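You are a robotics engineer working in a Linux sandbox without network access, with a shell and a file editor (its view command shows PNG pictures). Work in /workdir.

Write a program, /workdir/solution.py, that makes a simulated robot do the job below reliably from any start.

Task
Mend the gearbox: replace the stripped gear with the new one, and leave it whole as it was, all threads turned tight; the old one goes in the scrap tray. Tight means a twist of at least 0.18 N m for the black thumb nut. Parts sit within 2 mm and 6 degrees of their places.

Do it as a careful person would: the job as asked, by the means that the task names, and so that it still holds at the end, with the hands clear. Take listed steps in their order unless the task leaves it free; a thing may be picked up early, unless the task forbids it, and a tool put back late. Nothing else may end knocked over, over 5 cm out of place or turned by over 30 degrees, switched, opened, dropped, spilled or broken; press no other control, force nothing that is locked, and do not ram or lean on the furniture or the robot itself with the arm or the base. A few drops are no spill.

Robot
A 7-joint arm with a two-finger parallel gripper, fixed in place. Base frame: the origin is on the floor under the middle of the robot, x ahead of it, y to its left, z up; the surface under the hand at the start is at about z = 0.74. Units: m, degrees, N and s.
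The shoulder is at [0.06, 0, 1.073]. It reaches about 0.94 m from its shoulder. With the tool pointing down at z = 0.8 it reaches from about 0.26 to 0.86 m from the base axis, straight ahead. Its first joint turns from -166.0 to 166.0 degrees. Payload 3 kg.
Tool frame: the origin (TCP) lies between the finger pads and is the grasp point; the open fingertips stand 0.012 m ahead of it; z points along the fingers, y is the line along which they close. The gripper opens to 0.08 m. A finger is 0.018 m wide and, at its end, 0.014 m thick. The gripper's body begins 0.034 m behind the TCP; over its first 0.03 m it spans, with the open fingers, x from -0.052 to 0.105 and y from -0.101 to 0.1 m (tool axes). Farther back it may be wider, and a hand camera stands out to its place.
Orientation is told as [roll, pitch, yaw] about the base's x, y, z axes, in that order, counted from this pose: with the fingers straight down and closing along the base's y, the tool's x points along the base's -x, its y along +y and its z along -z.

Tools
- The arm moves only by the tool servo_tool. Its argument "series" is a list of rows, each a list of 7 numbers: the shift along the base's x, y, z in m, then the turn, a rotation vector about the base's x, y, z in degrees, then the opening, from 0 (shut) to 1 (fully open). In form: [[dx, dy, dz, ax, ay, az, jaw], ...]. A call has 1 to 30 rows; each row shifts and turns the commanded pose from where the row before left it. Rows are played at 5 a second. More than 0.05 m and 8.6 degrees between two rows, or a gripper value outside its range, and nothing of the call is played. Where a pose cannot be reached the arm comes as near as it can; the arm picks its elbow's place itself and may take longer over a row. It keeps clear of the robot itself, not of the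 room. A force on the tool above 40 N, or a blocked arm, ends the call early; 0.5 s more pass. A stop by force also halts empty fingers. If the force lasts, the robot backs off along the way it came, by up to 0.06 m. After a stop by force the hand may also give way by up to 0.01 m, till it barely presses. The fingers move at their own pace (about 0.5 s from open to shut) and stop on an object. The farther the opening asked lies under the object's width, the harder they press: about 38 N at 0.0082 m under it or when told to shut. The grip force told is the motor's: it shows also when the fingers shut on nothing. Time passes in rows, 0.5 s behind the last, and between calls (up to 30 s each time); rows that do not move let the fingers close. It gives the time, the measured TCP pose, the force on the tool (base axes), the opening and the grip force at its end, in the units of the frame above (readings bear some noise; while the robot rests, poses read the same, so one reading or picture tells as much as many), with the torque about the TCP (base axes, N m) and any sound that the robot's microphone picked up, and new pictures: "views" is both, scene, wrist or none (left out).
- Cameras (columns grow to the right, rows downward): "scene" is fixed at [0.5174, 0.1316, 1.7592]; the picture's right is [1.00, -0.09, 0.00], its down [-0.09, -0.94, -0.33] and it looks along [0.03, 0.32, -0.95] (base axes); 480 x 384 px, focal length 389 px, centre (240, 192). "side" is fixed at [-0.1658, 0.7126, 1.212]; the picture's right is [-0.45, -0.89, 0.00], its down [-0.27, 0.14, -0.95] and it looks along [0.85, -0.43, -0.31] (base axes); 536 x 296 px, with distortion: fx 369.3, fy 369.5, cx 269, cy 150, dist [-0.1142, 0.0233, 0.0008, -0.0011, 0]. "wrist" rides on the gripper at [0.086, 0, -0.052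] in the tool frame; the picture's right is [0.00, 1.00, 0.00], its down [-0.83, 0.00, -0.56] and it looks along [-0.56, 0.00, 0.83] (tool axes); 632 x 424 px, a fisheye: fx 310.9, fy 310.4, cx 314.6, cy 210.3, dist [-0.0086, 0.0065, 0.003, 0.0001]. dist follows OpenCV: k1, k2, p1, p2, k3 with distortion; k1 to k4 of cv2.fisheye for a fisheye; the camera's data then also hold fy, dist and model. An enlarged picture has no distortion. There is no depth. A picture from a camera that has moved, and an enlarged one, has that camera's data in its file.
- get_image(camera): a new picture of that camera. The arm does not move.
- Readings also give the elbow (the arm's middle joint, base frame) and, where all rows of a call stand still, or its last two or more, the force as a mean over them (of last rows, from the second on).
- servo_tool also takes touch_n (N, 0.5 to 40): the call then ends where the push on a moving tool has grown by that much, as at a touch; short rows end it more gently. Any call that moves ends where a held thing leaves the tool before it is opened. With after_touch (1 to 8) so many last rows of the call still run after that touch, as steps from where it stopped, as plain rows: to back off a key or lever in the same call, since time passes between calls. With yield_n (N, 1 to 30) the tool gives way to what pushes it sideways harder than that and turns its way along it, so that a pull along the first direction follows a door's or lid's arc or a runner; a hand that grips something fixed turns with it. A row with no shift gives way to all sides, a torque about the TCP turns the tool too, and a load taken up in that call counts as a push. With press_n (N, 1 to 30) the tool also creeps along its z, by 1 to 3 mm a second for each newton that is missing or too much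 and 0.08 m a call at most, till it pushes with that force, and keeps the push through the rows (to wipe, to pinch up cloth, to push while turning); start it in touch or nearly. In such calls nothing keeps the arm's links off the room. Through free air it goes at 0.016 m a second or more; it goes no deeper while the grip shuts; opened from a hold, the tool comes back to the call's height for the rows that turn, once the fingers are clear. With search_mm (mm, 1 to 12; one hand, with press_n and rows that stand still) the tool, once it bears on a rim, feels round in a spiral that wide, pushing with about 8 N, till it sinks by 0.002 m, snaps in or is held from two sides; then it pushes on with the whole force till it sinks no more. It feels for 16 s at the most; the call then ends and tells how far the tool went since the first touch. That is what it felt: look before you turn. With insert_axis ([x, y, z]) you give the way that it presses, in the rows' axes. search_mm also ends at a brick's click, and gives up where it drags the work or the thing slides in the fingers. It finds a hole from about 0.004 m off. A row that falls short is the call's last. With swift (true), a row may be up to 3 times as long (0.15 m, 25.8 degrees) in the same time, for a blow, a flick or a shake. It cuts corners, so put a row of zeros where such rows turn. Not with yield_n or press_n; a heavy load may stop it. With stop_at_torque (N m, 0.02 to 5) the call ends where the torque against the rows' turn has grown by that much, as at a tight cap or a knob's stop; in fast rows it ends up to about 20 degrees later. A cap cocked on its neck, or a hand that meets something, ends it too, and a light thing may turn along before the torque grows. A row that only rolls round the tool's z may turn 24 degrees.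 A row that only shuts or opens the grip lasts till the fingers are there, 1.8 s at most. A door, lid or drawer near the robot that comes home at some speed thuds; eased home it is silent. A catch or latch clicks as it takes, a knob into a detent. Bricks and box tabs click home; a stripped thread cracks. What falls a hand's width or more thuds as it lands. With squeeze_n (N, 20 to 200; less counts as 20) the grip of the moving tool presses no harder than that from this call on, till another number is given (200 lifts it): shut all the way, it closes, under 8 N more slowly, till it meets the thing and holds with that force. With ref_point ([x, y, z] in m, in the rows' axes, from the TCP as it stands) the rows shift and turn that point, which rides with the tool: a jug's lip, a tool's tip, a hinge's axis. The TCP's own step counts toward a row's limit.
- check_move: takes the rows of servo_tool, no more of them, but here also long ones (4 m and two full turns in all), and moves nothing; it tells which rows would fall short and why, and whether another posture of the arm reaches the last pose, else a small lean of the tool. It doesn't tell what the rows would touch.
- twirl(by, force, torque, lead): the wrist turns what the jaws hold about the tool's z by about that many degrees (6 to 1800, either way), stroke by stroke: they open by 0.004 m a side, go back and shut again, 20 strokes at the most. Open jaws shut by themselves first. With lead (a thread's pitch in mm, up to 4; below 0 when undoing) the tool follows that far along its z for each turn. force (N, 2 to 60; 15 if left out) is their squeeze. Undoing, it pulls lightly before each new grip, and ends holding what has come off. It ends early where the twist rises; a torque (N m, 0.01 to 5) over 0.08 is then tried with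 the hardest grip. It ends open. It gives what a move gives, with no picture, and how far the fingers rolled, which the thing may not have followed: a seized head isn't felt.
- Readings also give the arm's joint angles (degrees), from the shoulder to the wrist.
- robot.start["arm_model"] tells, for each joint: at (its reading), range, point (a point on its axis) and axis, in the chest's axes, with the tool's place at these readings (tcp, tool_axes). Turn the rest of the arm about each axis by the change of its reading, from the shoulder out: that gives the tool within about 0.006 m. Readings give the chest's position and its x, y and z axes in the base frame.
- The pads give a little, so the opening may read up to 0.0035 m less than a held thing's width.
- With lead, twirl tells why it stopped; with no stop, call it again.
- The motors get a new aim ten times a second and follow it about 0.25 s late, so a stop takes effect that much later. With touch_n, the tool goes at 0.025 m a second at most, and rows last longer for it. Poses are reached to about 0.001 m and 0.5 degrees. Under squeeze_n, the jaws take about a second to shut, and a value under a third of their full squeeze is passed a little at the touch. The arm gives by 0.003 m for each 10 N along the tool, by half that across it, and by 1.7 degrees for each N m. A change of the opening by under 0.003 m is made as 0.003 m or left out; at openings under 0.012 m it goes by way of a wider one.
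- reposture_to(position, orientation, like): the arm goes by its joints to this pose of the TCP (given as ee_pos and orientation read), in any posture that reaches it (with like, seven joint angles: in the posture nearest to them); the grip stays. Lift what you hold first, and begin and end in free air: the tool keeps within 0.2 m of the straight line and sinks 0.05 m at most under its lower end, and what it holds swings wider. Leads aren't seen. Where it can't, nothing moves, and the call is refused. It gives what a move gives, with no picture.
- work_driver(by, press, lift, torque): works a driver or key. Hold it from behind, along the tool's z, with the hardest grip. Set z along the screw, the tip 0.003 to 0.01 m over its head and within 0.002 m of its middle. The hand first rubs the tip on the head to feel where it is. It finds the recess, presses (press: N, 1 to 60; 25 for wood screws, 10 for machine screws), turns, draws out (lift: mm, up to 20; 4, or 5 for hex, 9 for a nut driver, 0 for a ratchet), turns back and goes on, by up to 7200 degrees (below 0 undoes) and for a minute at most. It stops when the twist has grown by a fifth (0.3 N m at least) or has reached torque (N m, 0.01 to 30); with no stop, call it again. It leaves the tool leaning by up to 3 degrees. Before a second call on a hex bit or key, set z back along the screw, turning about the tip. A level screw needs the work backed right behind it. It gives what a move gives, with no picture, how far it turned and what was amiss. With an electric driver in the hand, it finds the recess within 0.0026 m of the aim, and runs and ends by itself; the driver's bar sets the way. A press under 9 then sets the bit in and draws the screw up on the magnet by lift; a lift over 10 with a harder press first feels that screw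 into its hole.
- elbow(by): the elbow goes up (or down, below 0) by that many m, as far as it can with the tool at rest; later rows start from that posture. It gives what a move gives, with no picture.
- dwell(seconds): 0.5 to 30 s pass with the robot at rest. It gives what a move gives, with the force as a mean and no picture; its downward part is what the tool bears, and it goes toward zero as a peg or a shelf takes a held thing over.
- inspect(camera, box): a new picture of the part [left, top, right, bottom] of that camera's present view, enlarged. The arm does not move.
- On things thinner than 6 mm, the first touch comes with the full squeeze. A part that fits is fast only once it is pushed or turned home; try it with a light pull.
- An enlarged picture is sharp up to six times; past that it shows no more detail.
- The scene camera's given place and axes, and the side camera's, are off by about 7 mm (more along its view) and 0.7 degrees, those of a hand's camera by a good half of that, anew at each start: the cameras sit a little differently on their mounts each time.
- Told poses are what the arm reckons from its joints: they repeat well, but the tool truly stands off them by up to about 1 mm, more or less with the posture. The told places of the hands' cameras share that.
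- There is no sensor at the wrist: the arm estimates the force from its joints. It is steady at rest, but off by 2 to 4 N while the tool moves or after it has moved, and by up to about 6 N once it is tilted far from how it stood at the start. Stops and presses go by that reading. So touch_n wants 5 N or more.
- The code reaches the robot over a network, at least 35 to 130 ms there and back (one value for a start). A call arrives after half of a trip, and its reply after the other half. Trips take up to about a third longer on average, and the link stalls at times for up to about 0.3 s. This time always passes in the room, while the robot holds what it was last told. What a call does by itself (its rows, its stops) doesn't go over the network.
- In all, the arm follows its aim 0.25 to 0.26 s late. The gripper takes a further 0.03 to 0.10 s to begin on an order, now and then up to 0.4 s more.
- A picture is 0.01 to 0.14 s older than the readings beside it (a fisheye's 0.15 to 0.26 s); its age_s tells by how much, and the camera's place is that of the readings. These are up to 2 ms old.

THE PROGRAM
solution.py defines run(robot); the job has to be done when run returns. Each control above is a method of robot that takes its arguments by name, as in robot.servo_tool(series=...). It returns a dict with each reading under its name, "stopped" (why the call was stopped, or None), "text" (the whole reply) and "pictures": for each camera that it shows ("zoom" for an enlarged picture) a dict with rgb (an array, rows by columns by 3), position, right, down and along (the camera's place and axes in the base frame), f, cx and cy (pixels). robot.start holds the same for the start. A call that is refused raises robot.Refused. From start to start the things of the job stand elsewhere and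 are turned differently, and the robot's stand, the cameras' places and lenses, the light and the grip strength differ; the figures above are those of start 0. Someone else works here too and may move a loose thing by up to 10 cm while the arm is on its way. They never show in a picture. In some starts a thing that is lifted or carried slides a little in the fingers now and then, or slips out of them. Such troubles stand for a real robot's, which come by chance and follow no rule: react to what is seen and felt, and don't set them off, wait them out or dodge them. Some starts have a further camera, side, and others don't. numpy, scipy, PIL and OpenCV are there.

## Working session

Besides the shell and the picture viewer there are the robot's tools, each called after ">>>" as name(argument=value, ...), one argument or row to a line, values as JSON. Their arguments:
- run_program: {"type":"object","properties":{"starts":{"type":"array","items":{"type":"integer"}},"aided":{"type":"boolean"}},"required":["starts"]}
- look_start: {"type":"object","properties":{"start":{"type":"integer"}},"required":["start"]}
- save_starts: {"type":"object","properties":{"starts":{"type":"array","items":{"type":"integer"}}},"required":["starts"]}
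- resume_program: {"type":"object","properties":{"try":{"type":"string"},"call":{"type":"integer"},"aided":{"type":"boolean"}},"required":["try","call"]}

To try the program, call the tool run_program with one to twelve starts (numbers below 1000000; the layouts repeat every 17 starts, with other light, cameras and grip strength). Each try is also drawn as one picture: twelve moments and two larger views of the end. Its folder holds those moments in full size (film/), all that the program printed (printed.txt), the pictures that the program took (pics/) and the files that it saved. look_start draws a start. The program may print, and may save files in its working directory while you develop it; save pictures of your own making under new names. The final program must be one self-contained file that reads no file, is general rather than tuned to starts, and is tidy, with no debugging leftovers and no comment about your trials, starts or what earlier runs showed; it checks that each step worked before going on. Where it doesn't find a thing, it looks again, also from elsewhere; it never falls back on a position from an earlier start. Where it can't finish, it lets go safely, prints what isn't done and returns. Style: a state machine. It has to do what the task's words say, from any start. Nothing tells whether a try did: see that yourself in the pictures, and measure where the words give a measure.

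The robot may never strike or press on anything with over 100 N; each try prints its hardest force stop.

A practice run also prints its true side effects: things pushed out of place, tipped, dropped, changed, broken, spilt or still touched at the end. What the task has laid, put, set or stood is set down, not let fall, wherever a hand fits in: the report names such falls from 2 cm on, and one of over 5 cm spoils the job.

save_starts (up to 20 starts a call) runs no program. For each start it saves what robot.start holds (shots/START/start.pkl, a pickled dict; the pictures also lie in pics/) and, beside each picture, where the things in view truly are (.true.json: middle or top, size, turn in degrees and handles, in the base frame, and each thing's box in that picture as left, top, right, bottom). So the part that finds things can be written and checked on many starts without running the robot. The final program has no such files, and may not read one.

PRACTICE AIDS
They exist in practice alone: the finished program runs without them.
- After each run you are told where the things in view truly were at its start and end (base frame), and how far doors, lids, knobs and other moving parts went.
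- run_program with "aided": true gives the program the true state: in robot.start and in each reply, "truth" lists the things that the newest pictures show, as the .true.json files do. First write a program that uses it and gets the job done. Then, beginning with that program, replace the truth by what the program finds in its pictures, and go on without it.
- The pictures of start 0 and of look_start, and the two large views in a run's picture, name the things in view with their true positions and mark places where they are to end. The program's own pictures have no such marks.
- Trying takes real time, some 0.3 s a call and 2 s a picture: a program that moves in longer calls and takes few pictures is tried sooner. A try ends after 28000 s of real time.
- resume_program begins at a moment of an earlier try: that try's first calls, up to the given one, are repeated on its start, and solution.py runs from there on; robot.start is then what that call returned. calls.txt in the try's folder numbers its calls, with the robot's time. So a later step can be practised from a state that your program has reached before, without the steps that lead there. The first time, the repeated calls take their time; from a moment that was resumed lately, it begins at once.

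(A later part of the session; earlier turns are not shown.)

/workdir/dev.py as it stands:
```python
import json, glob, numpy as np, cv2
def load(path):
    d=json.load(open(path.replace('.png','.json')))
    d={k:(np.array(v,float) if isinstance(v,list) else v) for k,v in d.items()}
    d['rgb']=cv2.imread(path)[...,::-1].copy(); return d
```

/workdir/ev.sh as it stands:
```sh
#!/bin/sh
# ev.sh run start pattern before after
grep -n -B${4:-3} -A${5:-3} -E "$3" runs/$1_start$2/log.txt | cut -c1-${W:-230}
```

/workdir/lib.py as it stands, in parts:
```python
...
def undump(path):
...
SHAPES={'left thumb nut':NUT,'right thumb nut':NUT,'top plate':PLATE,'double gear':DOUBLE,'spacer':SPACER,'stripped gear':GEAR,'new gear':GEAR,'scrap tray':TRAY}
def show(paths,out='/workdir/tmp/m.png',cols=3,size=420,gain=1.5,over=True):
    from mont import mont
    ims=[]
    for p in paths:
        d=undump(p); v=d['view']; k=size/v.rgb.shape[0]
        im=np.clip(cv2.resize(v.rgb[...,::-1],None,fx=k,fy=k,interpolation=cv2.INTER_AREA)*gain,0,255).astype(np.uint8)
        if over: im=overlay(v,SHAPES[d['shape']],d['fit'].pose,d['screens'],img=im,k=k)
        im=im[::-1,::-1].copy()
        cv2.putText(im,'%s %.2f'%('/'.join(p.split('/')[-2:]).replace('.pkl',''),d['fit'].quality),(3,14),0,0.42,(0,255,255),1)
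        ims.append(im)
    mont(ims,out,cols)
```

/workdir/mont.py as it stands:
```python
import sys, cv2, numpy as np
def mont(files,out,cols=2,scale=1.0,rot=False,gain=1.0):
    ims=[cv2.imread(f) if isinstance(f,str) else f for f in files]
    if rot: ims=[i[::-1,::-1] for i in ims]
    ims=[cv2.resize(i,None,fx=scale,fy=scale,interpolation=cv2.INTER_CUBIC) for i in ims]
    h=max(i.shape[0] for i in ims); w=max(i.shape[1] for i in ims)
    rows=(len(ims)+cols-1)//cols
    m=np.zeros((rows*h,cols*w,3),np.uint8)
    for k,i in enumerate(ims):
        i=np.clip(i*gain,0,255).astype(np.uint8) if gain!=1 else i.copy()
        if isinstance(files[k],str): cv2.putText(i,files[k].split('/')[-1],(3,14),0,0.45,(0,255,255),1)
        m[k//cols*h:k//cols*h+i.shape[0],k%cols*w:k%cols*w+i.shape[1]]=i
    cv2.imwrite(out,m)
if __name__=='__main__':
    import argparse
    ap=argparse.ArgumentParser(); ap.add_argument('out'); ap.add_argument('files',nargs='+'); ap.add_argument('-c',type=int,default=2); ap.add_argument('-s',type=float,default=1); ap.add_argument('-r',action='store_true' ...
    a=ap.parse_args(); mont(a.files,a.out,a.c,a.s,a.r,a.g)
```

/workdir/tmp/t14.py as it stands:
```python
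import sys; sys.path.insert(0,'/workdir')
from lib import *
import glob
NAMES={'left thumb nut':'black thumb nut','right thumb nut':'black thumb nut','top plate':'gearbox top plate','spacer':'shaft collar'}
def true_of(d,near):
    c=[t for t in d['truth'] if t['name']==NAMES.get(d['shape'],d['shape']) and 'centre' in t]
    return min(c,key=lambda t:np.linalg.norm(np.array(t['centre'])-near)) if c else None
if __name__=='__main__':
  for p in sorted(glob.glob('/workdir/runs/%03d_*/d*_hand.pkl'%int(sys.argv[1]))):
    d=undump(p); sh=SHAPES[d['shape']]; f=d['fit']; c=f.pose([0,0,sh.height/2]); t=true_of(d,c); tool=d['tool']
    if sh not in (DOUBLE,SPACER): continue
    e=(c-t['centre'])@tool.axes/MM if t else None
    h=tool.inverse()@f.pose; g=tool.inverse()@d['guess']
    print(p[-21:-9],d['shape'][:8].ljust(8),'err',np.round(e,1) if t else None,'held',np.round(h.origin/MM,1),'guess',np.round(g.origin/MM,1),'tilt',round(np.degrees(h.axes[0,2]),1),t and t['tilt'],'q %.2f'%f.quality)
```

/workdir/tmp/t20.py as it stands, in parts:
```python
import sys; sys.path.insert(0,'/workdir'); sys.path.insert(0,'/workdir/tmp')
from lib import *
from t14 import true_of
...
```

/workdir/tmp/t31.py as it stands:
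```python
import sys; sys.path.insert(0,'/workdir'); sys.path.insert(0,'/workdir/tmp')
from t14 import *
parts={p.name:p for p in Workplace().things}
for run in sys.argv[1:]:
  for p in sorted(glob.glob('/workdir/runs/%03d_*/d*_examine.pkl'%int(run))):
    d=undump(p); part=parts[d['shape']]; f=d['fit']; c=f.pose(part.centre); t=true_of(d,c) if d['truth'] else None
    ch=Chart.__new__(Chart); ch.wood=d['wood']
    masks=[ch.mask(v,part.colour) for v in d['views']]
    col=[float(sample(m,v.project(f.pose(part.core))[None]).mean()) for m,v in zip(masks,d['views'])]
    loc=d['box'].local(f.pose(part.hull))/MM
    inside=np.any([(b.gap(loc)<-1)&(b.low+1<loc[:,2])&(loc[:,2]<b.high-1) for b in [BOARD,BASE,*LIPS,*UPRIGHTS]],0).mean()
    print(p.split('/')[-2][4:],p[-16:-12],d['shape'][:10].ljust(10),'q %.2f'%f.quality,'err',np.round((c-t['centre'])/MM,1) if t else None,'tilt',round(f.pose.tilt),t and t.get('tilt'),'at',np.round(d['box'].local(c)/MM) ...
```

```bash
cd /workdir; python3 st.py 22 | cut -c1-420; python3 tmp/t31.py 22 | cut -c1-170
```

```text
3 t855 held 145s 2.9m minq 0.67 l:stripped 0.67 l:stripped gaps [-0.1, 0.8, -0.0, -0.8, 0.2, 0.1] | SLIP stripped  +4s 0.04m z0.823
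4 t1204 held 178s 3.3m minq 0.08 l:double g 0.66 l:stripped gaps [3.5, 3.5, 0.0, 0.3, 0.4, -0.5, 0.2, 0.1] | SLIP stripped  +3s 0.05m z0.834; SLIP stripped  +8s 0.17m z0.863; !the fingers do not hold the stripped gear; SLIP stripped  +6s 0.09m z0.833; SLIP new gear +6s 0.15m z0.869; slide new gear [0.1 0.1 3.4]; !the double gear is not where it was
6 t1145 held 196s 4.1m minq 0.62 l:stripped 0.68 l:stripped gaps [32.3, -0.0, 0.2, 0.5, -0.3, 0.4, 0.6] | SLIP new gear +12s 0.24m z0.851; !the fingers do not hold the new gear; SLIP new gear +10s 0.10m z0.867; SLIP new gear +7s 0.18m z0.849; SLIP new gear +7s 0.08m z0.829
7 t956 held 145s 2.9m minq 0.64 l:stripped 0.66 l:stripped gaps [0.6, 0.2, -0.0, -0.3, 0.1, 0.3] | FORCE@107; SLIP stripped  +4s 0.05m z0.834; SLIP stripped  +13s 0.22m z0.829; SLIP new gear +6s 0.11m z0.834
9 t777 held 139s 2.8m minq 0.67 l:stripped 0.70 l:stripped gaps [0.1, 1.2, 0.2, -0.6, 0.3, 0.5] | FORCE@103; SLIP spacer +6s 0.23m z0.790
10 t1196 held 71s 1.6m minq 0.69 l:stripped 0.69 l:stripped gaps [] | SLIP stripped  +3s 0.04m z0.822; FORCE@171; !the fingers do not hold the stripped gear; SLIP stripped  +7s 0.14m z0.868; !the fingers met something over the stripped gear; FORCE@270; !the arm was stopped in row 13: the force on the to; FORCE@282; !the arm was stopped in row 15: the force on the to; FORCE@293; !the arm was stopped in row 17: the for
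12 t697 held 140s 2.9m minq 0.66 l:stripped 0.68 l:stripped gaps [0.3, 0.6, 0.1, 0.0, 0.5, 0.1] | 
13 t1078 held 55s 1.2m minq 0.65 l:stripped 0.79 l:double g gaps [] | SLIP stripped  +4s 0.07m z0.850; !the stripped gear was not found
start10 d009 stripped g q 0.00 err [  96.5 -179.5    4.5] tilt 122 0 at [ 127. -180.  -15.] col [0.   0.   0.55] in 0.00
start10 d010 stripped g q 0.49 err [ -36.1 -238.7  -16.9] tilt 164 0 at [  -5. -238.  -37.] col [1.   0.74 0.92] in 0.00
start10 d011 stripped g q 0.53 err [ -30.4 -240.2  -17.3] tilt 5 0 at [   0. -240.  -37.] col [0.92 0.92 0.92] in 0.00
start10 d012 stripped g q 0.00 err [ -1.3   0.4 -11.6] tilt 177 0 at [ 30.   1. -32.] col [1. 1. 1.] in 0.14
start10 d013 stripped g q 0.80 err [ -1.6   0.7 -10.4] tilt 173 0 at [ 30.   1. -30.] col [1.   0.92 1.  ] in 0.20
start10 d015 stripped g q 0.00 err [  96.5 -179.6    4.2] tilt 122 0 at [ 127. -180.  -16.] col [0.   0.   0.65] in 0.00
start10 d016 stripped g q 0.50 err [ -35.6 -237.7  -15.1] tilt 162 0 at [  -5. -237.  -35.] col [0.92 0.75 1.  ] in 0.00
start10 d017 stripped g q 0.28 err [-225.5 -109.3   43.9] tilt 76 0 at [-194. -109.   24.] col [0.   0.9  0.42] in 0.00
start10 d018 stripped g q 0.00 err [ -1.6   0.5 -11.5] tilt 177 0 at [ 30.   1. -31.] col [0.92 1.   1.  ] in 0.14
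start10 d019 stripped g q 0.82 err [-1.8  0.1  0. ] tilt 2 0 at [ 29.   0. -20.] col [1.   0.92 1.  ] in 0.00
start10 d022 stripped g q 0.92 err [-0.  -0.5  0.3] tilt 90 90 at [148.  12. -22.] col [1.   1.   0.25] in 0.00
start10 d024 stripped g q 0.90 err [-0.1 -0.8  0.4] tilt 91 90 at [147.  14. -22.] col [1.   1.   0.25] in 0.00
start13 d009 stripped g q 0.00 err [-160.8 -105.5    9.7] tilt 107 0 at [ 134. -161.  -11.] col [0.   0.66 0.  ] in 0.00
start13 d010 stripped g q 0.00 err [-98.4 191.6 -21.4] tilt 9 0 at [-163.  -98.  -43.] col [0.   0.19 0.  ] in 0.00
start13 d011 stripped g q 0.00 err [-73.2 301.6  -6.7] tilt 109 0 at [-273.  -72.  -28.] col [0.   0.   0.07] in 0.00
start13 d012 stripped g q 0.00 err [  0.9  -0.1 -10.4] tilt 179 0 at [ 29.   1. -32.] col [0.92 0.92 1.  ] in 0.14
start13 d013 stripped g q 0.00 err [  0.8   0.1 -10.3] tilt 177 0 at [ 29.   1. -32.] col [1.   0.92 1.  ] in 0.14
start13 d014 stripped g q 0.00 err [  1.1  -0.  -10.5] tilt 178 0 at [ 29.   1. -32.] col [0.92 1.   1.  ] in 0.14
start13 d015 stripped g q 0.54 err [-17.7 -13.1  15. ] tilt 75 0 at [ 42. -18.  -6.] col [0.58 0.92 0.75] in 0.07
start13 d016 stripped g q 0.46 err [ -1.8 -10.6  -2.1] tilt 156 0 at [ 40.  -2. -23.] col [1.   1.   0.75] in 0.14
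start13 d017 stripped g q 0.00 err [-1.9 71.3  7.9] tilt 107 0 at [-42.  -2. -13.] col [1.   0.5  0.25] in 0.34
start13 d018 stripped g q 0.00 err [ 1.7 71.8  7.3] tilt 104 0 at [-42.   2. -14.] col [0.5  0.4  0.75] in 0.31
start13 d020 stripped g q 0.00 err [-161.3 -104.9    9.8] tilt 108 0 at [ 133. -162.  -11.] col [0.   0.67 0.  ] in 0.00
start13 d021 stripped g q 0.00 err [-95.9 191.1 -23.4] tilt 6 0 at [-162.  -95.  -45.] col [0.   0.33 0.  ] in 0.00
start13 d022 stripped g q 0.00 err [-78.4 328.    7.6] tilt 109 0 at [-299.  -77.  -14.] col [0.   0.   0.16] in 0.00
start13 d023 stripped g q 0.00 err [  0.9   0.  -10.6] tilt 178 0 at [ 29.   1. -32.] col [0.92 0.92 1.  ] in 0.14
start13 d024 stripped g q 0.00 err [  0.8   0.3 -10.3] tilt 178 0 at [ 29.   1. -32.] col [1.   0.92 0.96] in 0.14
start13 d025 stripped g q 0.00 err [  0.9   0.1 -10.5] tilt 180 0 at [ 29.   1. -32.] col [0.92 0.97 1.  ] in 0.14
start13 d026 stripped g q 0.50 err [-13.5 -12.8  14.6] tilt 120 0 at [ 42. -14.  -7.] col [0.33 1.   1.  ] in 0.00
start13 d027 stripped g q 0.46 err [ -1.9 -11.6  -0.3] tilt 154 0 at [ 41.  -2. -22.] col [1.  1.  0.7] in 0.09
start13 d028 stripped g q 0.00 err [-1.9 71.3  7.4] tilt 105 0 at [-42.  -2. -14.] col [1.   0.5  0.33] in 0.32
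start13 d029 stripped g q 0.00 err [11.2 73.8  7.7] tilt 120 0 at [-44.  11. -13.] col [0.25 0.   0.08] in 0.15
start13 d031 stripped g q 0.00 err [-161.1 -104.6    9.7] tilt 108 0 at [ 133. -162.  -11.] col [0.   0.67 0.  ] in 0.00
start13 d032 stripped g q 0.00 err [-96.6 192.7 -22.9] tilt 5 0 at [-164.  -96.  -44.] col [0.   0.29 0.  ] in 0.00
start13 d033 stripped g q 0.00 err [-73.1 302.1  -6.3] tilt 108 0 at [-273.  -72.  -28.] col [0.   0.   0.15] in 0.00
start13 d034 stripped g q 0.00 err [  0.8   0.2 -10.4] tilt 178 0 at [ 29.   1. -32.] col [0.92 0.92 1.  ] in 0.14
start13 d035 stripped g q 0.00 err [  0.8   0.3 -10.8] tilt 178 0 at [ 29.   1. -32.] col [1.   0.92 1.  ] in 0.16
start13 d036 stripped g q 0.00 err [  0.8   0.1 -10.5] tilt 179 0 at [ 29.   1. -32.] col [0.92 0.96 1.  ] in 0.14
start13 d037 stripped g q 0.50 err [-13.6 -12.7  14.7] tilt 121 0 at [ 42. -14.  -7.] col [0.33 0.99 0.94] in 0.00
start13 d038 stripped g q 0.48 err [ -1.1 -12.2   0.2] tilt 155 0 at [ 42.  -1. -21.] col [1.   1.   0.75] in 0.08
start13 d039 stripped g q 0.00 err [-2.1 71.2  7.5] tilt 106 0 at [-42.  -2. -14.] col [0.92 0.5  0.29] in 0.31
start13 d040 stripped g q 0.00 err [ 1.5 72.   7. ] tilt 104 0 at [-43.   2. -14.] col [0.44 0.4  0.75] in 0.28
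start3 d009 stripped g q 0.00 err [ 108.4 -141.7  -11.3] tilt 35 0 at [ 139. -141.  -31.] col [0.08 0.   0.02] in 0.00
start3 d010 stripped g q 0.00 err [-194.6 -100.   -21.7] tilt 13 0 at [-165.  -99.  -42.] col [0.   0.22 0.  ] in 0.00
start3 d011 stripped g q 0.53 err [ -35.1 -218.8  -19.6] tilt 164 0 at [  -5. -218.  -39.] col [0.97 1.   1.  ] in 0.00
start3 d012 stripped g q 0.00 err [ -0.8  -0.7 -11.7] tilt 178 0 at [ 29.   0. -32.] col [0.92 0.92 1.  ] in 0.14
start3 d013 stripped g q 0.79 err [-0.7 -0.9 -0.2] tilt 1 0 at [ 29.   0. -20.] col [1.   0.92 0.92] in 0.00
start4 d009 stripped g q 0.18 err [  84.6 -190.4    0.6] tilt 123 0 at [ 114. -190.  -20.] col [0. 0. 1.] in 0.00
start4 d010 stripped g q 0.00 err [-316.8  -62.1   -2.3] tilt 71 0 at [-287.  -61.  -23.] col [0. 0. 0.] in 0.00
start4 d011 stripped g q 0.00 err [-356.2  -87.    -6.6] tilt 122 0 at [-327.  -86.  -27.] col [0.   0.58 0.  ] in 0.00
start4 d012 stripped g q 0.00 err [ -0.3   0.2 -10.9] tilt 178 0 at [ 29.   0. -32.] col [1.   0.92 0.98] in 0.14
start4 d013 stripped g q 0.77 err [-0.4  0.   0.8] tilt 1 0 at [ 29.   0. -20.] col [1. 1. 1.] in 0.00
start4 d016 stripped g q 0.76 err [-0.9 -0.2  0.4] tilt 19 18 at [ 79.  68. -33.] col [1. 1. 1.] in 0.00
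start4 d018 stripped g q 0.75 err [-1.  -0.4  0.5] tilt 19 18 at [ 78.  68. -33.] col [1. 1. 1.] in 0.00
start4 d020 stripped g q 0.77 err [-0.6 -0.2  0.3] tilt 1 0 at [ 81.  88. -40.] col [1. 1. 1.] in 0.00
start4 d027 new gear   q 0.83 err [-0.8 -0.1  0.8] tilt 1 0 at [ 46. -80. -40.] col [1. 1. 1.] in 0.00
start4 d036 spacer     q 0.95 err [-0.4 -0.   1.1] tilt 2 0 at [30.  0. -6.] col [0.74 0.79 0.83] in 0.00
start4 d039 double gea q 0.78 err [ 0.  -0.1  1. ] tilt 1 0 at [ -18. -238.  -36.] col [1. 1. 1.] in 0.00
start6 d014 new gear   q 0.73 err [ 0.5  0.7 -9.3] tilt 178 0 at [ 30.   0. -30.] col [0.96 0.92 0.92] in 0.14
start6 d016 new gear   q 0.73 err [ 0.3  1.2 -9.2] tilt 177 0 at [ 30.   1. -30.] col [1.   0.92 0.92] in 0.14
start6 d018 new gear   q 0.70 err [0.2 0.5 0.8] tilt 2 0 at [ 72. -85. -18.] col [1. 1. 1.] in 0.00
start6 d020 new gear   q 0.74 err [ 0.7 -0.4  0.4] tilt 2 0 at [ 210. -220.  -40.] col [1. 1. 1.] in 0.00
start6 d023 new gear   q 0.75 err [1.3 0.9 0.9] tilt 3 0 at [ 132. -117.  -40.] col [1. 1. 1.] in 0.00
start6 d025 new gear   q 0.75 err [-0.1  0.3  1. ] tilt 3 0 at [ 134. -120.  -40.] col [1. 1. 1.] in 0.00
start6 d027 new gear   q 0.74 err [ 0.2 -0.   0.5] tilt 2 0 at [ 201. -219.  -40.] col [1. 1. 1.] in 0.00
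start7 d009 stripped g q 0.00 err [  78.7 -163.8   -2.7] tilt 124 0 at [ 109. -164.  -24.] col [0. 0. 0.] in 0.00
start7 d010 stripped g q 0.00 err [-192.6  -95.4  -20.2] tilt 11 0 at [-162.  -96.  -42.] col [0.   0.25 0.  ] in 0.00
start7 d011 stripped g q 0.50 err [ -36.  -219.3  -18.8] tilt 164 0 at [  -6. -220.  -40.] col [1. 1. 1.] in 0.00
start7 d012 stripped g q 0.00 err [-0.9  1.1 -9.7] tilt 179 0 at [ 29.   1. -31.] col [1. 1. 1.] in 0.14
start7 d013 stripped g q 0.00 err [-1.3  1.  -9.8] tilt 178 0 at [ 29.   1. -31.] col [1. 1. 1.] in 0.14
start7 d014 stripped g q 0.76 err [-1.1  0.9  1.5] tilt 2 0 at [ 29.   1. -20.] col [1.   0.92 1.  ] in 0.00
start7 d018 stripped g q 0.76 err [-0.5  0.4  1.6] tilt 2 0 at [183.  64. -36.] col [1. 1. 1.] in 0.00
start7 d021 new gear   q 0.79 err [0.5 0.4 1.4] tilt 1 0 at [  95. -112.  -40.] col [1. 1. 1.] in 0.00
start9 d008 spacer     q 0.97 err [1.3 0.2 1.5] tilt 1 0 at [  60. -200.  -46.] col [1. 1. 1.] in 0.00
```

View /workdir/runs/022_start10/film.png

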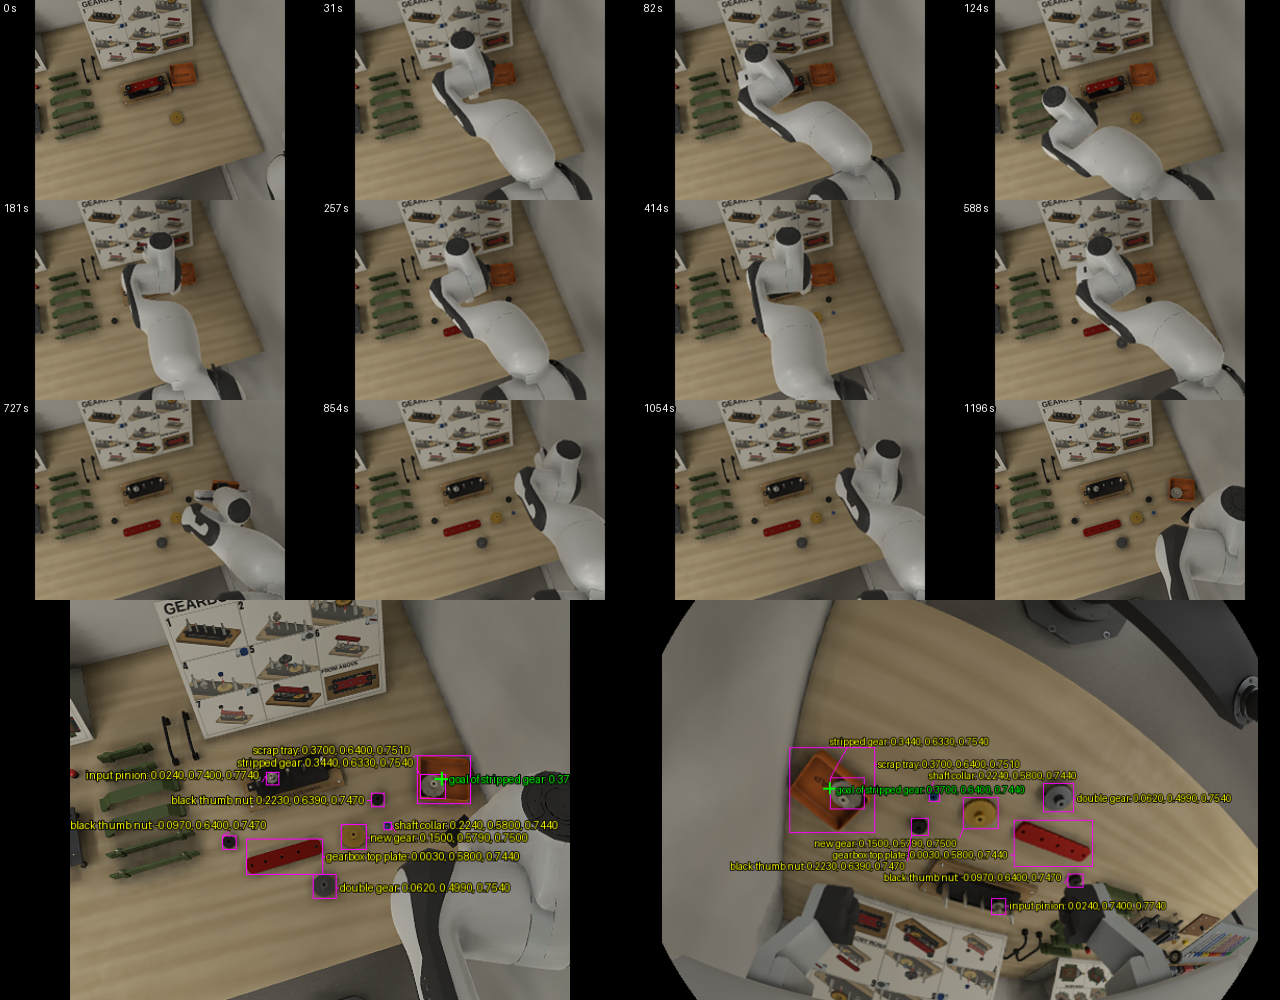

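```bash
cd /workdir && W=230 sh ev.sh 022 7 "^107 " 5 3; W=230 sh ev.sh 022 9 "^103 " 5 3; W=230 sh ev.sh 022 10 "^171 " 2 2; echo; awk '/dump 22 examine/{f=1} f{print} /^270 /{exit}' runs/022_start10/log.txt | grep -v "inspect\|get_image\|STATE choose" | cut -c1-210
```

```text
149-105 servo {'n': 8} 261.4 [0.0581, 0.6897, 0.8321] [0.0, 0.0, 179.9] F [-0.1, -0.3, -1.3] Mz -0.03 w 0.0148 33.1 j 77 15 -81 e1.25 
150-   # STATE choose double gear
151-   # STATE park double gear
152-   # plan [-0.0098 -0.22   -0.0209] roll -95.027 lean 0.0 span 0.015 over 0.0 crowd 0.0 cost 0.018
153-106 servo {'n': 16} 266.7 [0.0526, 0.4698, 0.8052] [0.0, 0.0, -174.2] F [0.65, 1.63, -0.87] Mz 0.08 w 0.0148 33.6 j 70 17 -82 e1.34 
154:107 servo {'touch_n': 6.0, 'n': 18} 270.5 [0.0528, 0.4697, 0.7698] [0.0, 0.0, -174.2] F [-0.3, -0.5, 1.7] Mz 0.08 w 0.0148 33.7 j 73 13 -79 e1.33 stopped in row 17: the force on the tool passed its limit at 40 N (the readings 
155-   # park gap -0.6 True
156-   # DROP
157-108 servo {'n': 1} 271.3 [0.0527, 0.4697, 0.7698] [0.0, 0.0, -174.2] F [-0.26, -0.19, 0.97] Mz 0.09 w 0.0278 0.0 j 73 13 -79 e1.33 
141-100 inspect {'camera': 'wrist', 'box': [242, 162, 392, 312]}
142-   # look double gear [0.057  0.4186 0.    ] [ 0.741  -0.0566  0.7612] 0.831
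143-   @ dump 5 look
144-101 servo {'n': 3} 261.0 [0.7408, -0.057, 0.825] [0.0, -0.1, 89.6] F [-1.14, 1.97, -0.12] Mz -0.02 w 0.0277 0.1 j -16 13 -86 e1.25 
145-102 servo {'touch_n': 8.0, 'n': 14} 264.4 [0.7412, -0.0562, 0.7901] [0.0, -0.1, 89.6] F [-0.7, 1.4, 1.3] Mz 0.04 w 0.0277 0.0 j -15 12 -86 e1.23 
146:103 servo {'squeeze_n': 32.0, 'n': 1} 265.4 [0.7409, -0.0561, 0.7903] [0.0, -0.1, 89.6] F [-1.73, 1.49, 2.25] Mz -0.07 w 0.0149 28.2 j -15 12 -86 e1.23 stopped in row 1: the force on the tool passed its limit at 40 N (the read
147-   # PICK double gear
148-104 servo {'n': 8} 267.7 [0.7409, -0.0568, 0.8319] [0.0, -0.1, 89.6] F [-0.3, 1.0, -1.9] Mz -0.19 w 0.0149 27.8 j -16 13 -87 e1.25 
149-   # STATE choose double gear
254-169 servo {'n': 3} 458.9 [0.0885, 0.7443, 0.8064] [0.0, -20.9, -177.1] F [0.54, 1.76, 2.69] Mz 0.17 w 0.0622 0.1 j 76 11 -107 e1.17 
255-170 servo {'touch_n': 8.0, 'n': 13} 462.1 [0.0887, 0.7438, 0.7794] [0.2, -20.9, -177.2] F [-0.2, -1.5, 6.2] Mz 0.08 w 0.0622 0.3 j 76 11 -108 e1.15 
256:171 servo {'squeeze_n': 32.0, 'n': 1} 463.1 [0.0887, 0.744, 0.7794] [0.7, -20.8, -177.6] F [-0.04, -2.21, 7.85] Mz 0.04 w 0.0551 5.2 j 76 10 -107 e1.15 stopped in row 1: the force on the tool passed its limit at 40 N (the read
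257-   # SETBACK the fingers do not hold the stripped gear
258-   # STATE recover stripped gear

   @ dump 22 examine
   # found stripped gear lying astray
233 elbow {'by': 0.15} 653.8 [0.2152, 0.7573, 0.8475] [-0.2, 0.1, -111.6] F [-0.6, -0.2, 1.9] Mz 0.05 w 0.0799 0.0 j 68 16 -163 e1.17 out of reach, approached as far as the arm can: row 1
   # STATE pick_up stripped gear
   # plan [ 0.1454  0.0073 -0.0217] roll -161.671 lean 3.0 span 0.05 over 0.0 crowd 7.5 cost 20.603
234 servo {'n': 6} 657.3 [0.2071, 0.7469, 0.8142] [-0.2, -3.3, -119.5] F [-0.46, -0.67, 0.65] Mz -0.01 w 0.0622 0.0 j 69 15 -156 e1.16 
235 servo {'n': 3} 658.5 [0.2071, 0.747, 0.8144] [-0.2, -3.3, -119.5] F [-0.95, -0.79, 0.06] Mz -0.01 w 0.0622 0.0 j 69 15 -156 e1.16 
236 servo {'touch_n': 8.0, 'n': 19} 663.0 [0.2067, 0.7478, 0.7744] [-0.3, -3.3, -119.5] F [1.2, 0.9, 2.6] Mz 0.02 w 0.0622 0.0 j 69 15 -156 e1.13 stopped in row 19: TOUCH
   # SETBACK the fingers met something over the stripped gear
   # STATE recover stripped gear
237 servo {'n': 3} 664.2 [0.2067, 0.7478, 0.7744] [-0.2, -3.3, -119.5] F [1.06, 1.05, 2.58] Mz 0.03 w 0.0622 0.5 j 69 15 -156 e1.13 
238 servo {'n': 1} 665.2 [0.2067, 0.7477, 0.7743] [-0.2, -3.3, -119.5] F [1.09, 1.14, 2.11] Mz 0.01 w 0.0699 0.0 j 69 15 -156 e1.13 
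239 servo {'n': 3} 666.4 [0.2071, 0.7477, 0.8039] [-0.2, -3.3, -119.5] F [0.2, -0.7, -1.5] Mz -0.05 w 0.0699 0.1 j 69 15 -156 e1.15 
   # STATE resume stripped gear
   # STATE search stripped gear
240 servo {'n': 3} 667.6 [0.2068, 0.7474, 0.8794] [-0.2, -3.0, -119.5] F [1.6, -1.8, 1.1] Mz -0.01 w 0.0699 0.1 j 68 17 -155 e1.19 
241 servo {'n': 24} 673.4 [0.0928, 0.5398, 1.0198] [-0.1, 0.1, 90.0] F [1.95, 0.05, 0.97] Mz -0.01 w 0.0799 0.2 j 80 6 -3 e1.39 
243 servo {'n': 14} 677.4 [0.092, 0.7395, 1.0191] [0.0, 0.1, 90.0] F [0.12, -1.47, 2.0] Mz 0.07 w 0.0799 0.0 j 84 4 -1 e1.27 
   @ dump 23 chart
245 servo {'n': 15} 683.8 [0.2128, 0.7571, 0.8468] [0.3, 0.3, 8.4] F [1.52, -0.86, 2.46] Mz 0.04 w 0.0799 0.0 j 84 -10 65 e1.17 
247 servo {'n': 19} 689.1 [0.2127, 0.757, 0.8469] [0.0, 0.3, 128.4] F [-0.12, 0.09, -0.18] Mz 0.05 w 0.0799 0.0 j 73 8 -46 e1.17 
249 servo {'n': 20} 694.6 [0.2127, 0.7574, 0.8469] [0.1, 0.4, -111.4] F [1.17, -0.09, 1.56] Mz 0.03 w 0.0799 0.0 j 61 28 -158 e1.16 
   # examine stripped gear [ 0.1508  0.0172 -0.05  ] [ 0.1472  0.0141 -0.0216] tilt 90.528 0.9
   @ dump 24 examine
   # found stripped gear lying astray
251 elbow {'by': 0.15} 701.1 [0.2127, 0.7575, 0.847] [0.1, 0.4, -111.5] F [1.1, -0.2, 1.0] Mz -0.04 w 0.0799 0.0 j 67 19 -162 e1.17 out of reach, approached as far as the arm can: row 1
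   # STATE pick_up stripped gear
   # plan [ 0.1408  0.011  -0.0215] roll 19.059 lean 3.0 span 0.05 over 0.0 crowd 7.5 cost 35.277
252 servo {'n': 28} 708.9 [0.203, 0.7509, 0.8139] [0.0, 3.1, 60.2] F [0.15, -0.54, 1.83] Mz 0.03 w 0.0622 0.0 j 85 -10 13 e1.15 
253 servo {'n': 3} 710.1 [0.203, 0.7509, 0.8139] [0.0, 3.1, 60.2] F [0.02, -0.96, 2.43] Mz 0.02 w 0.0622 0.0 j 85 -10 13 e1.15 
254 servo {'touch_n': 8.0, 'n': 19} 714.5 [0.2025, 0.7513, 0.7687] [0.0, 3.1, 60.2] F [0.5, -0.4, 2.1] Mz 0.13 w 0.0622 0.0 j 84 -9 14 e1.12 
255 servo {'squeeze_n': 32.0, 'n': 1} 720.1 [0.2077, 0.75, 0.7692] [-0.4, 2.9, 60.3] F [7.61, -1.29, 1.39] Mz 0.28 w 0.05 30.6 j 86 -12 12 e1.12 
   # PICK stripped gear
256 servo {'n': 5} 722.1 [0.2042, 0.7506, 0.7949] [-0.1, 3.0, 60.4] F [2.1, 0.2, 0.8] Mz 0.01 w 0.0488 30.8 j 86 -12 12 e1.14 
   # STATE park stripped gear
   # plan [ 0.2687 -0.1237 -0.0251] roll -5.029 lean 30.0 span 0.05 over 0.0 crowd 0.005 cost 55.434
257 servo {'n': 14} 726.8 [0.3314, 0.6169, 0.8014] [0.4, -29.8, 71.1] F [1.42, 1.08, 4.32] Mz 0.01 w 0.0485 31.1 j 61 7 -21 e1.26 
258 servo {'touch_n': 6.0, 'n': 18} 728.0 [0.3313, 0.617, 0.8009] [0.5, -30.0, 71.0] F [0.6, -0.2, 0.8] Mz -0.06 w 0.0485 31.0 j 61 7 -21 e1.26 stopped in row 3: TOUCH
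   # park gap 36.006 True
   # DROP
259 servo {'n': 1} 728.8 [0.3307, 0.6162, 0.8009] [0.0, -30.0, 71.3] F [0.75, -0.61, 1.73] Mz -0.05 w 0.0625 0.1 j 61 6 -21 e1.26 
260 servo {'n': 4} 730.2 [0.3302, 0.6162, 0.8359] [-0.1, -30.0, 71.3] F [1.4, -0.5, 1.7] Mz -0.05 w 0.0625 0.1 j 63 5 -20 e1.28 
   # STATE search stripped gear
261 servo {'n': 2} 731.2 [0.3309, 0.6159, 0.8804] [0.0, -30.0, 71.3] F [0.5, -0.5, 0.9] Mz -0.09 w 0.0625 0.2 j 64 3 -19 e1.31 
262 servo {'n': 19} 736.0 [0.0924, 0.539, 1.02] [-0.1, 0.2, 90.1] F [1.99, -0.05, 0.77] Mz 0.01 w 0.0795 0.1 j 82 3 -3 e1.39 
264 servo {'n': 14} 740.0 [0.0916, 0.7387, 1.02] [-0.1, 0.2, 90.1] F [-0.75, -1.69, 2.76] Mz 0.05 w 0.0795 0.1 j 86 1 -1 e1.27 
   @ dump 25 chart
266 servo {'n': 21} 747.5 [0.3464, 0.6323, 0.847] [-0.5, 0.3, -3.9] F [0.2, -1.5, 2.14] Mz 0.0 w 0.0795 0.1 j 78 -15 61 e1.25 
268 servo {'n': 20} 753.0 [0.344, 0.6325, 0.8485] [-1.3, 0.1, 116.1] F [-6.36, -4.56, 3.09] Mz -0.01 w 0.0795 0.0 j 61 4 -46 e1.26 
270 servo {'n': 19} 757.1 [0.3366, 0.6328, 0.8492] [-1.2, 4.5, -164.0] F [0.5, 0.6, 1.3] Mz 0.03 w 0.0795 0.0 j 50 18 -116 e1.26 stopped in row 13: the force on the tool passed its limit at 40 N (the readings a
```

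```bash
cd /workdir && cat > tmp/t32.py <<'E'
import sys; sys.path.insert(0,'/workdir')
from lib import *
from mont import mont
ims=[]
for p in sys.argv[1:]:
    d=undump(sorted(_g.glob('/workdir/runs/'+p+'_chart.pkl'))[0]); c=d['chart']; cl=d['clutter']
    t=c.tints; g=np.exp(t[...,2])*140; r=g*np.exp(t[...,0]+0.15); b=g*np.exp(-t[...,1]-0.35)
    im=np.clip(np.dstack([b,g,r]),0,255).astype(np.uint8)*c.seen[...,None]
    h=cv2.applyColorMap(np.clip(cl/0.28*255,0,255).astype(np.uint8),cv2.COLORMAP_JET)*(cl>0)[...,None]
    im=np.hstack([im,h])[::-1].copy(); cv2.putText(im,p,(3,14),0,0.5,(0,255,255),1); ims.append(im)
cv2.imwrite('/workdir/tmp/m.png',np.vstack(ims))
E
sed -i 's/^from lib import \*/from lib import *\nimport glob as _g/' tmp/t32.py; python3 tmp/t32.py 022_start10/d025 022_start13/d008 "022_start6/d001"
```

```text
(no output)
```

View /workdir/tmp/m.png

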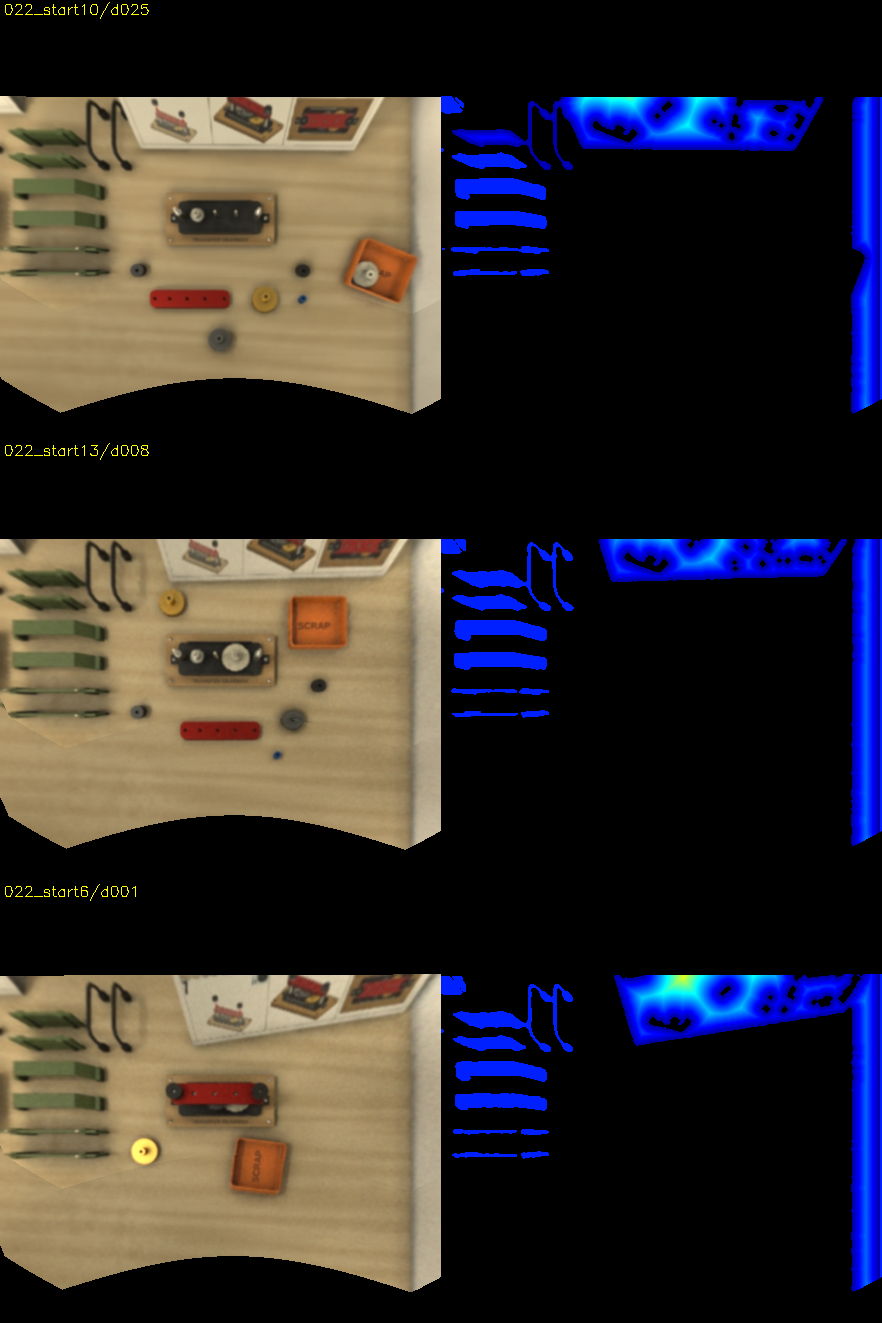

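```bash
cd /workdir && W=200 sh ev.sh 022 6 "fit gap 32" 7 4; echo; W=200 sh ev.sh 022 4 "fit gap 3.4|fit gap 3.5" 7 5 | head -40; echo; W=200 sh ev.sh 022 4 "do not hold" 7 0
```

```text
510-306 inspect {'camera': 'wrist', 'box': [198, 198, 418, 418]}
511-   # hand new gear [ 0.014  -0.4888 -0.6637] [ 0.4259 -0.4888 21.3379] [-0.0052  0.002  -1.    ] 0.813
512-   @ dump 29 hand
513-307 servo {'n': 1} 800.9 [0.3923, 0.6404, 0.8427] [-0.2, 0.1, 179.7] F [1.6, -0.6, -1.6] Mz 0.14 w 0.015 31.0 j 50 14 -109 e1.23 
514-308 servo {'n': 4} 802.3 [0.3922, 0.6395, 0.8216] [-0.2, 0.1, 179.7] F [1.0, 0.0, -2.0] Mz 0.14 w 0.015 30.7 j 51 14 -109 e1.22 
515-309 servo {'n': 2} 803.2 [0.393, 0.6405, 0.8216] [0.1, 0.0, -179.9] F [1.5, -0.4, -1.8] Mz 0.18 w 0.015 30.7 j 51 14 -109 e1.22 
516-310 servo {'touch_n': 7.0, 'n': 18} 804.8 [0.3932, 0.6403, 0.8143] [0.2, 0.0, -179.9] F [2.1, 0.7, -1.9] Mz 0.18 w 0.015 31.5 j 51 14 -109 e1.21 stopped in row 5: TOUCH
517:   # fit gap 32.26 [ 2.1  0.7 -1.9]
518-311 servo {'touch_n': 12.0, 'n': 15} 808.3 [0.3929, 0.6401, 0.782] [0.0, 0.1, -179.9] F [-0.2, -4.6, 6.0] Mz 0.18 w 0.015 30.9 j 51 14 -109 e1.19 
519-   # fit gap -0.037 [-0.2 -4.6  6. ]
520-   # DROP
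521-312 servo {'n': 1} 809.7 [0.3929, 0.6401, 0.7821] [0.1, 0.1, -179.9] F [1.63, -0.71, 0.77] Mz 0.1 w 0.0279 0.1 j 51 14 -109 e1.19 

455-277 servo {'n': 15} 736.1 [0.1922, 0.7396, 0.8419] [-0.3, 0.3, 179.8] F [1.22, -0.82, -1.41] Mz 0.06 w 0.0152 32.7 j 76 5 -97 e1.20 
456-278 inspect {'camera': 'wrist', 'box': [213, 222, 409, 418]}
457-   # hand new gear [-0.1772  0.2436 -0.365 ] [-0.4037  0.2436 21.3335] [-0.0022 -0.0015 -1.    ] 0.876
458-   @ dump 29 hand
459-279 servo {'n': 1} 737.9 [0.1922, 0.7396, 0.8421] [-0.3, 0.3, -179.7] F [0.9, -2.4, -1.0] Mz 0.09 w 0.0152 32.3 j 76 5 -97 e1.20 
460-280 servo {'n': 4} 739.2 [0.1922, 0.7399, 0.822] [-0.3, 0.3, -179.7] F [-0.8, -0.9, -3.0] Mz 0.1 w 0.0152 31.6 j 76 5 -97 e1.19 
461-281 servo {'touch_n': 7.0, 'n': 18} 743.2 [0.1927, 0.7402, 0.7855] [-0.3, 0.3, -179.7] F [1.2, -0.9, 1.8] Mz 0.11 w 0.0152 32.4 j 76 4 -98 e1.17 stopped in row 17: TOUCH
462:   # fit gap 3.464 [ 1.2 -0.9  1.8]
463-282 servo {'touch_n': 12.0, 'n': 3} 744.7 [0.1924, 0.7404, 0.7855] [-0.3, 0.3, -179.7] F [1.3, -1.1, 2.2] Mz 0.07 w 0.0152 32.1 j 76 4 -98 e1.17 stopped in row 3: TOUCH
464:   # fit gap 3.464 [ 1.3 -1.1  2.2]
465-283 servo {'n': 12} 747.6 [0.1919, 0.7401, 0.8415] [-0.3, 0.3, -179.7] F [1.61, 1.41, -1.92] Mz 0.01 w 0.0152 32.0 j 76 5 -97 e1.20 
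466-284 inspect {'camera': 'wrist', 'box': [214, 223, 410, 419]}
467-   # hand new gear [0.0975 0.1387 3.4405] [-0.3062  0.3824 24.774 ] [ 0.0002 -0.0055 -1.    ] 0.863
468-   @ dump 30 hand
469-285 servo {'n': 1} 749.3 [0.1919, 0.7402, 0.841] [0.3, -0.1, 179.8] F [0.8, 0.5, -2.1] Mz 0.01 w 0.0152 31.9 j 76 5 -97 e1.20 

292-   # STATE pick_up stripped gear
293-   # plan [ 0.0789  0.0645 -0.0331] roll -20.057 lean 15.0 span 0.05 over 0.0 crowd 7.5 cost 15.848
294-191 servo {'n': 25} 518.1 [0.242, 0.804, 0.8005] [0.1, -15.0, 97.2] F [-0.89, 1.04, 0.5] Mz 0.13 w 0.0625 0.0 j 85 -16 -33 e1.12 
295-192 servo {'n': 3} 519.2 [0.242, 0.804, 0.8005] [0.1, -15.0, 97.2] F [-0.85, 1.21, 0.52] Mz 0.12 w 0.0625 0.0 j 85 -16 -33 e1.12 
296-193 servo {'n': 2} 520.2 [0.241, 0.8038, 0.8008] [0.1, -15.0, 97.2] F [-0.9, 0.5, 0.2] Mz 0.13 w 0.0625 0.1 j 85 -16 -33 e1.12 
297-194 servo {'touch_n': 8.0, 'n': 18} 524.3 [0.241, 0.8048, 0.7574] [0.1, -15.0, 97.2] F [-1.6, 1.4, 1.1] Mz -0.12 w 0.0625 0.0 j 84 -15 -32 e1.08 
298-195 servo {'squeeze_n': 32.0, 'n': 1} 525.8 [0.241, 0.8047, 0.7573] [0.1, -15.0, 97.2] F [-1.79, 1.1, 1.3] Mz -0.12 w 0.047 32.1 j 84 -15 -32 e1.08 
299:   # SETBACK the fingers do not hold the stripped gear
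```

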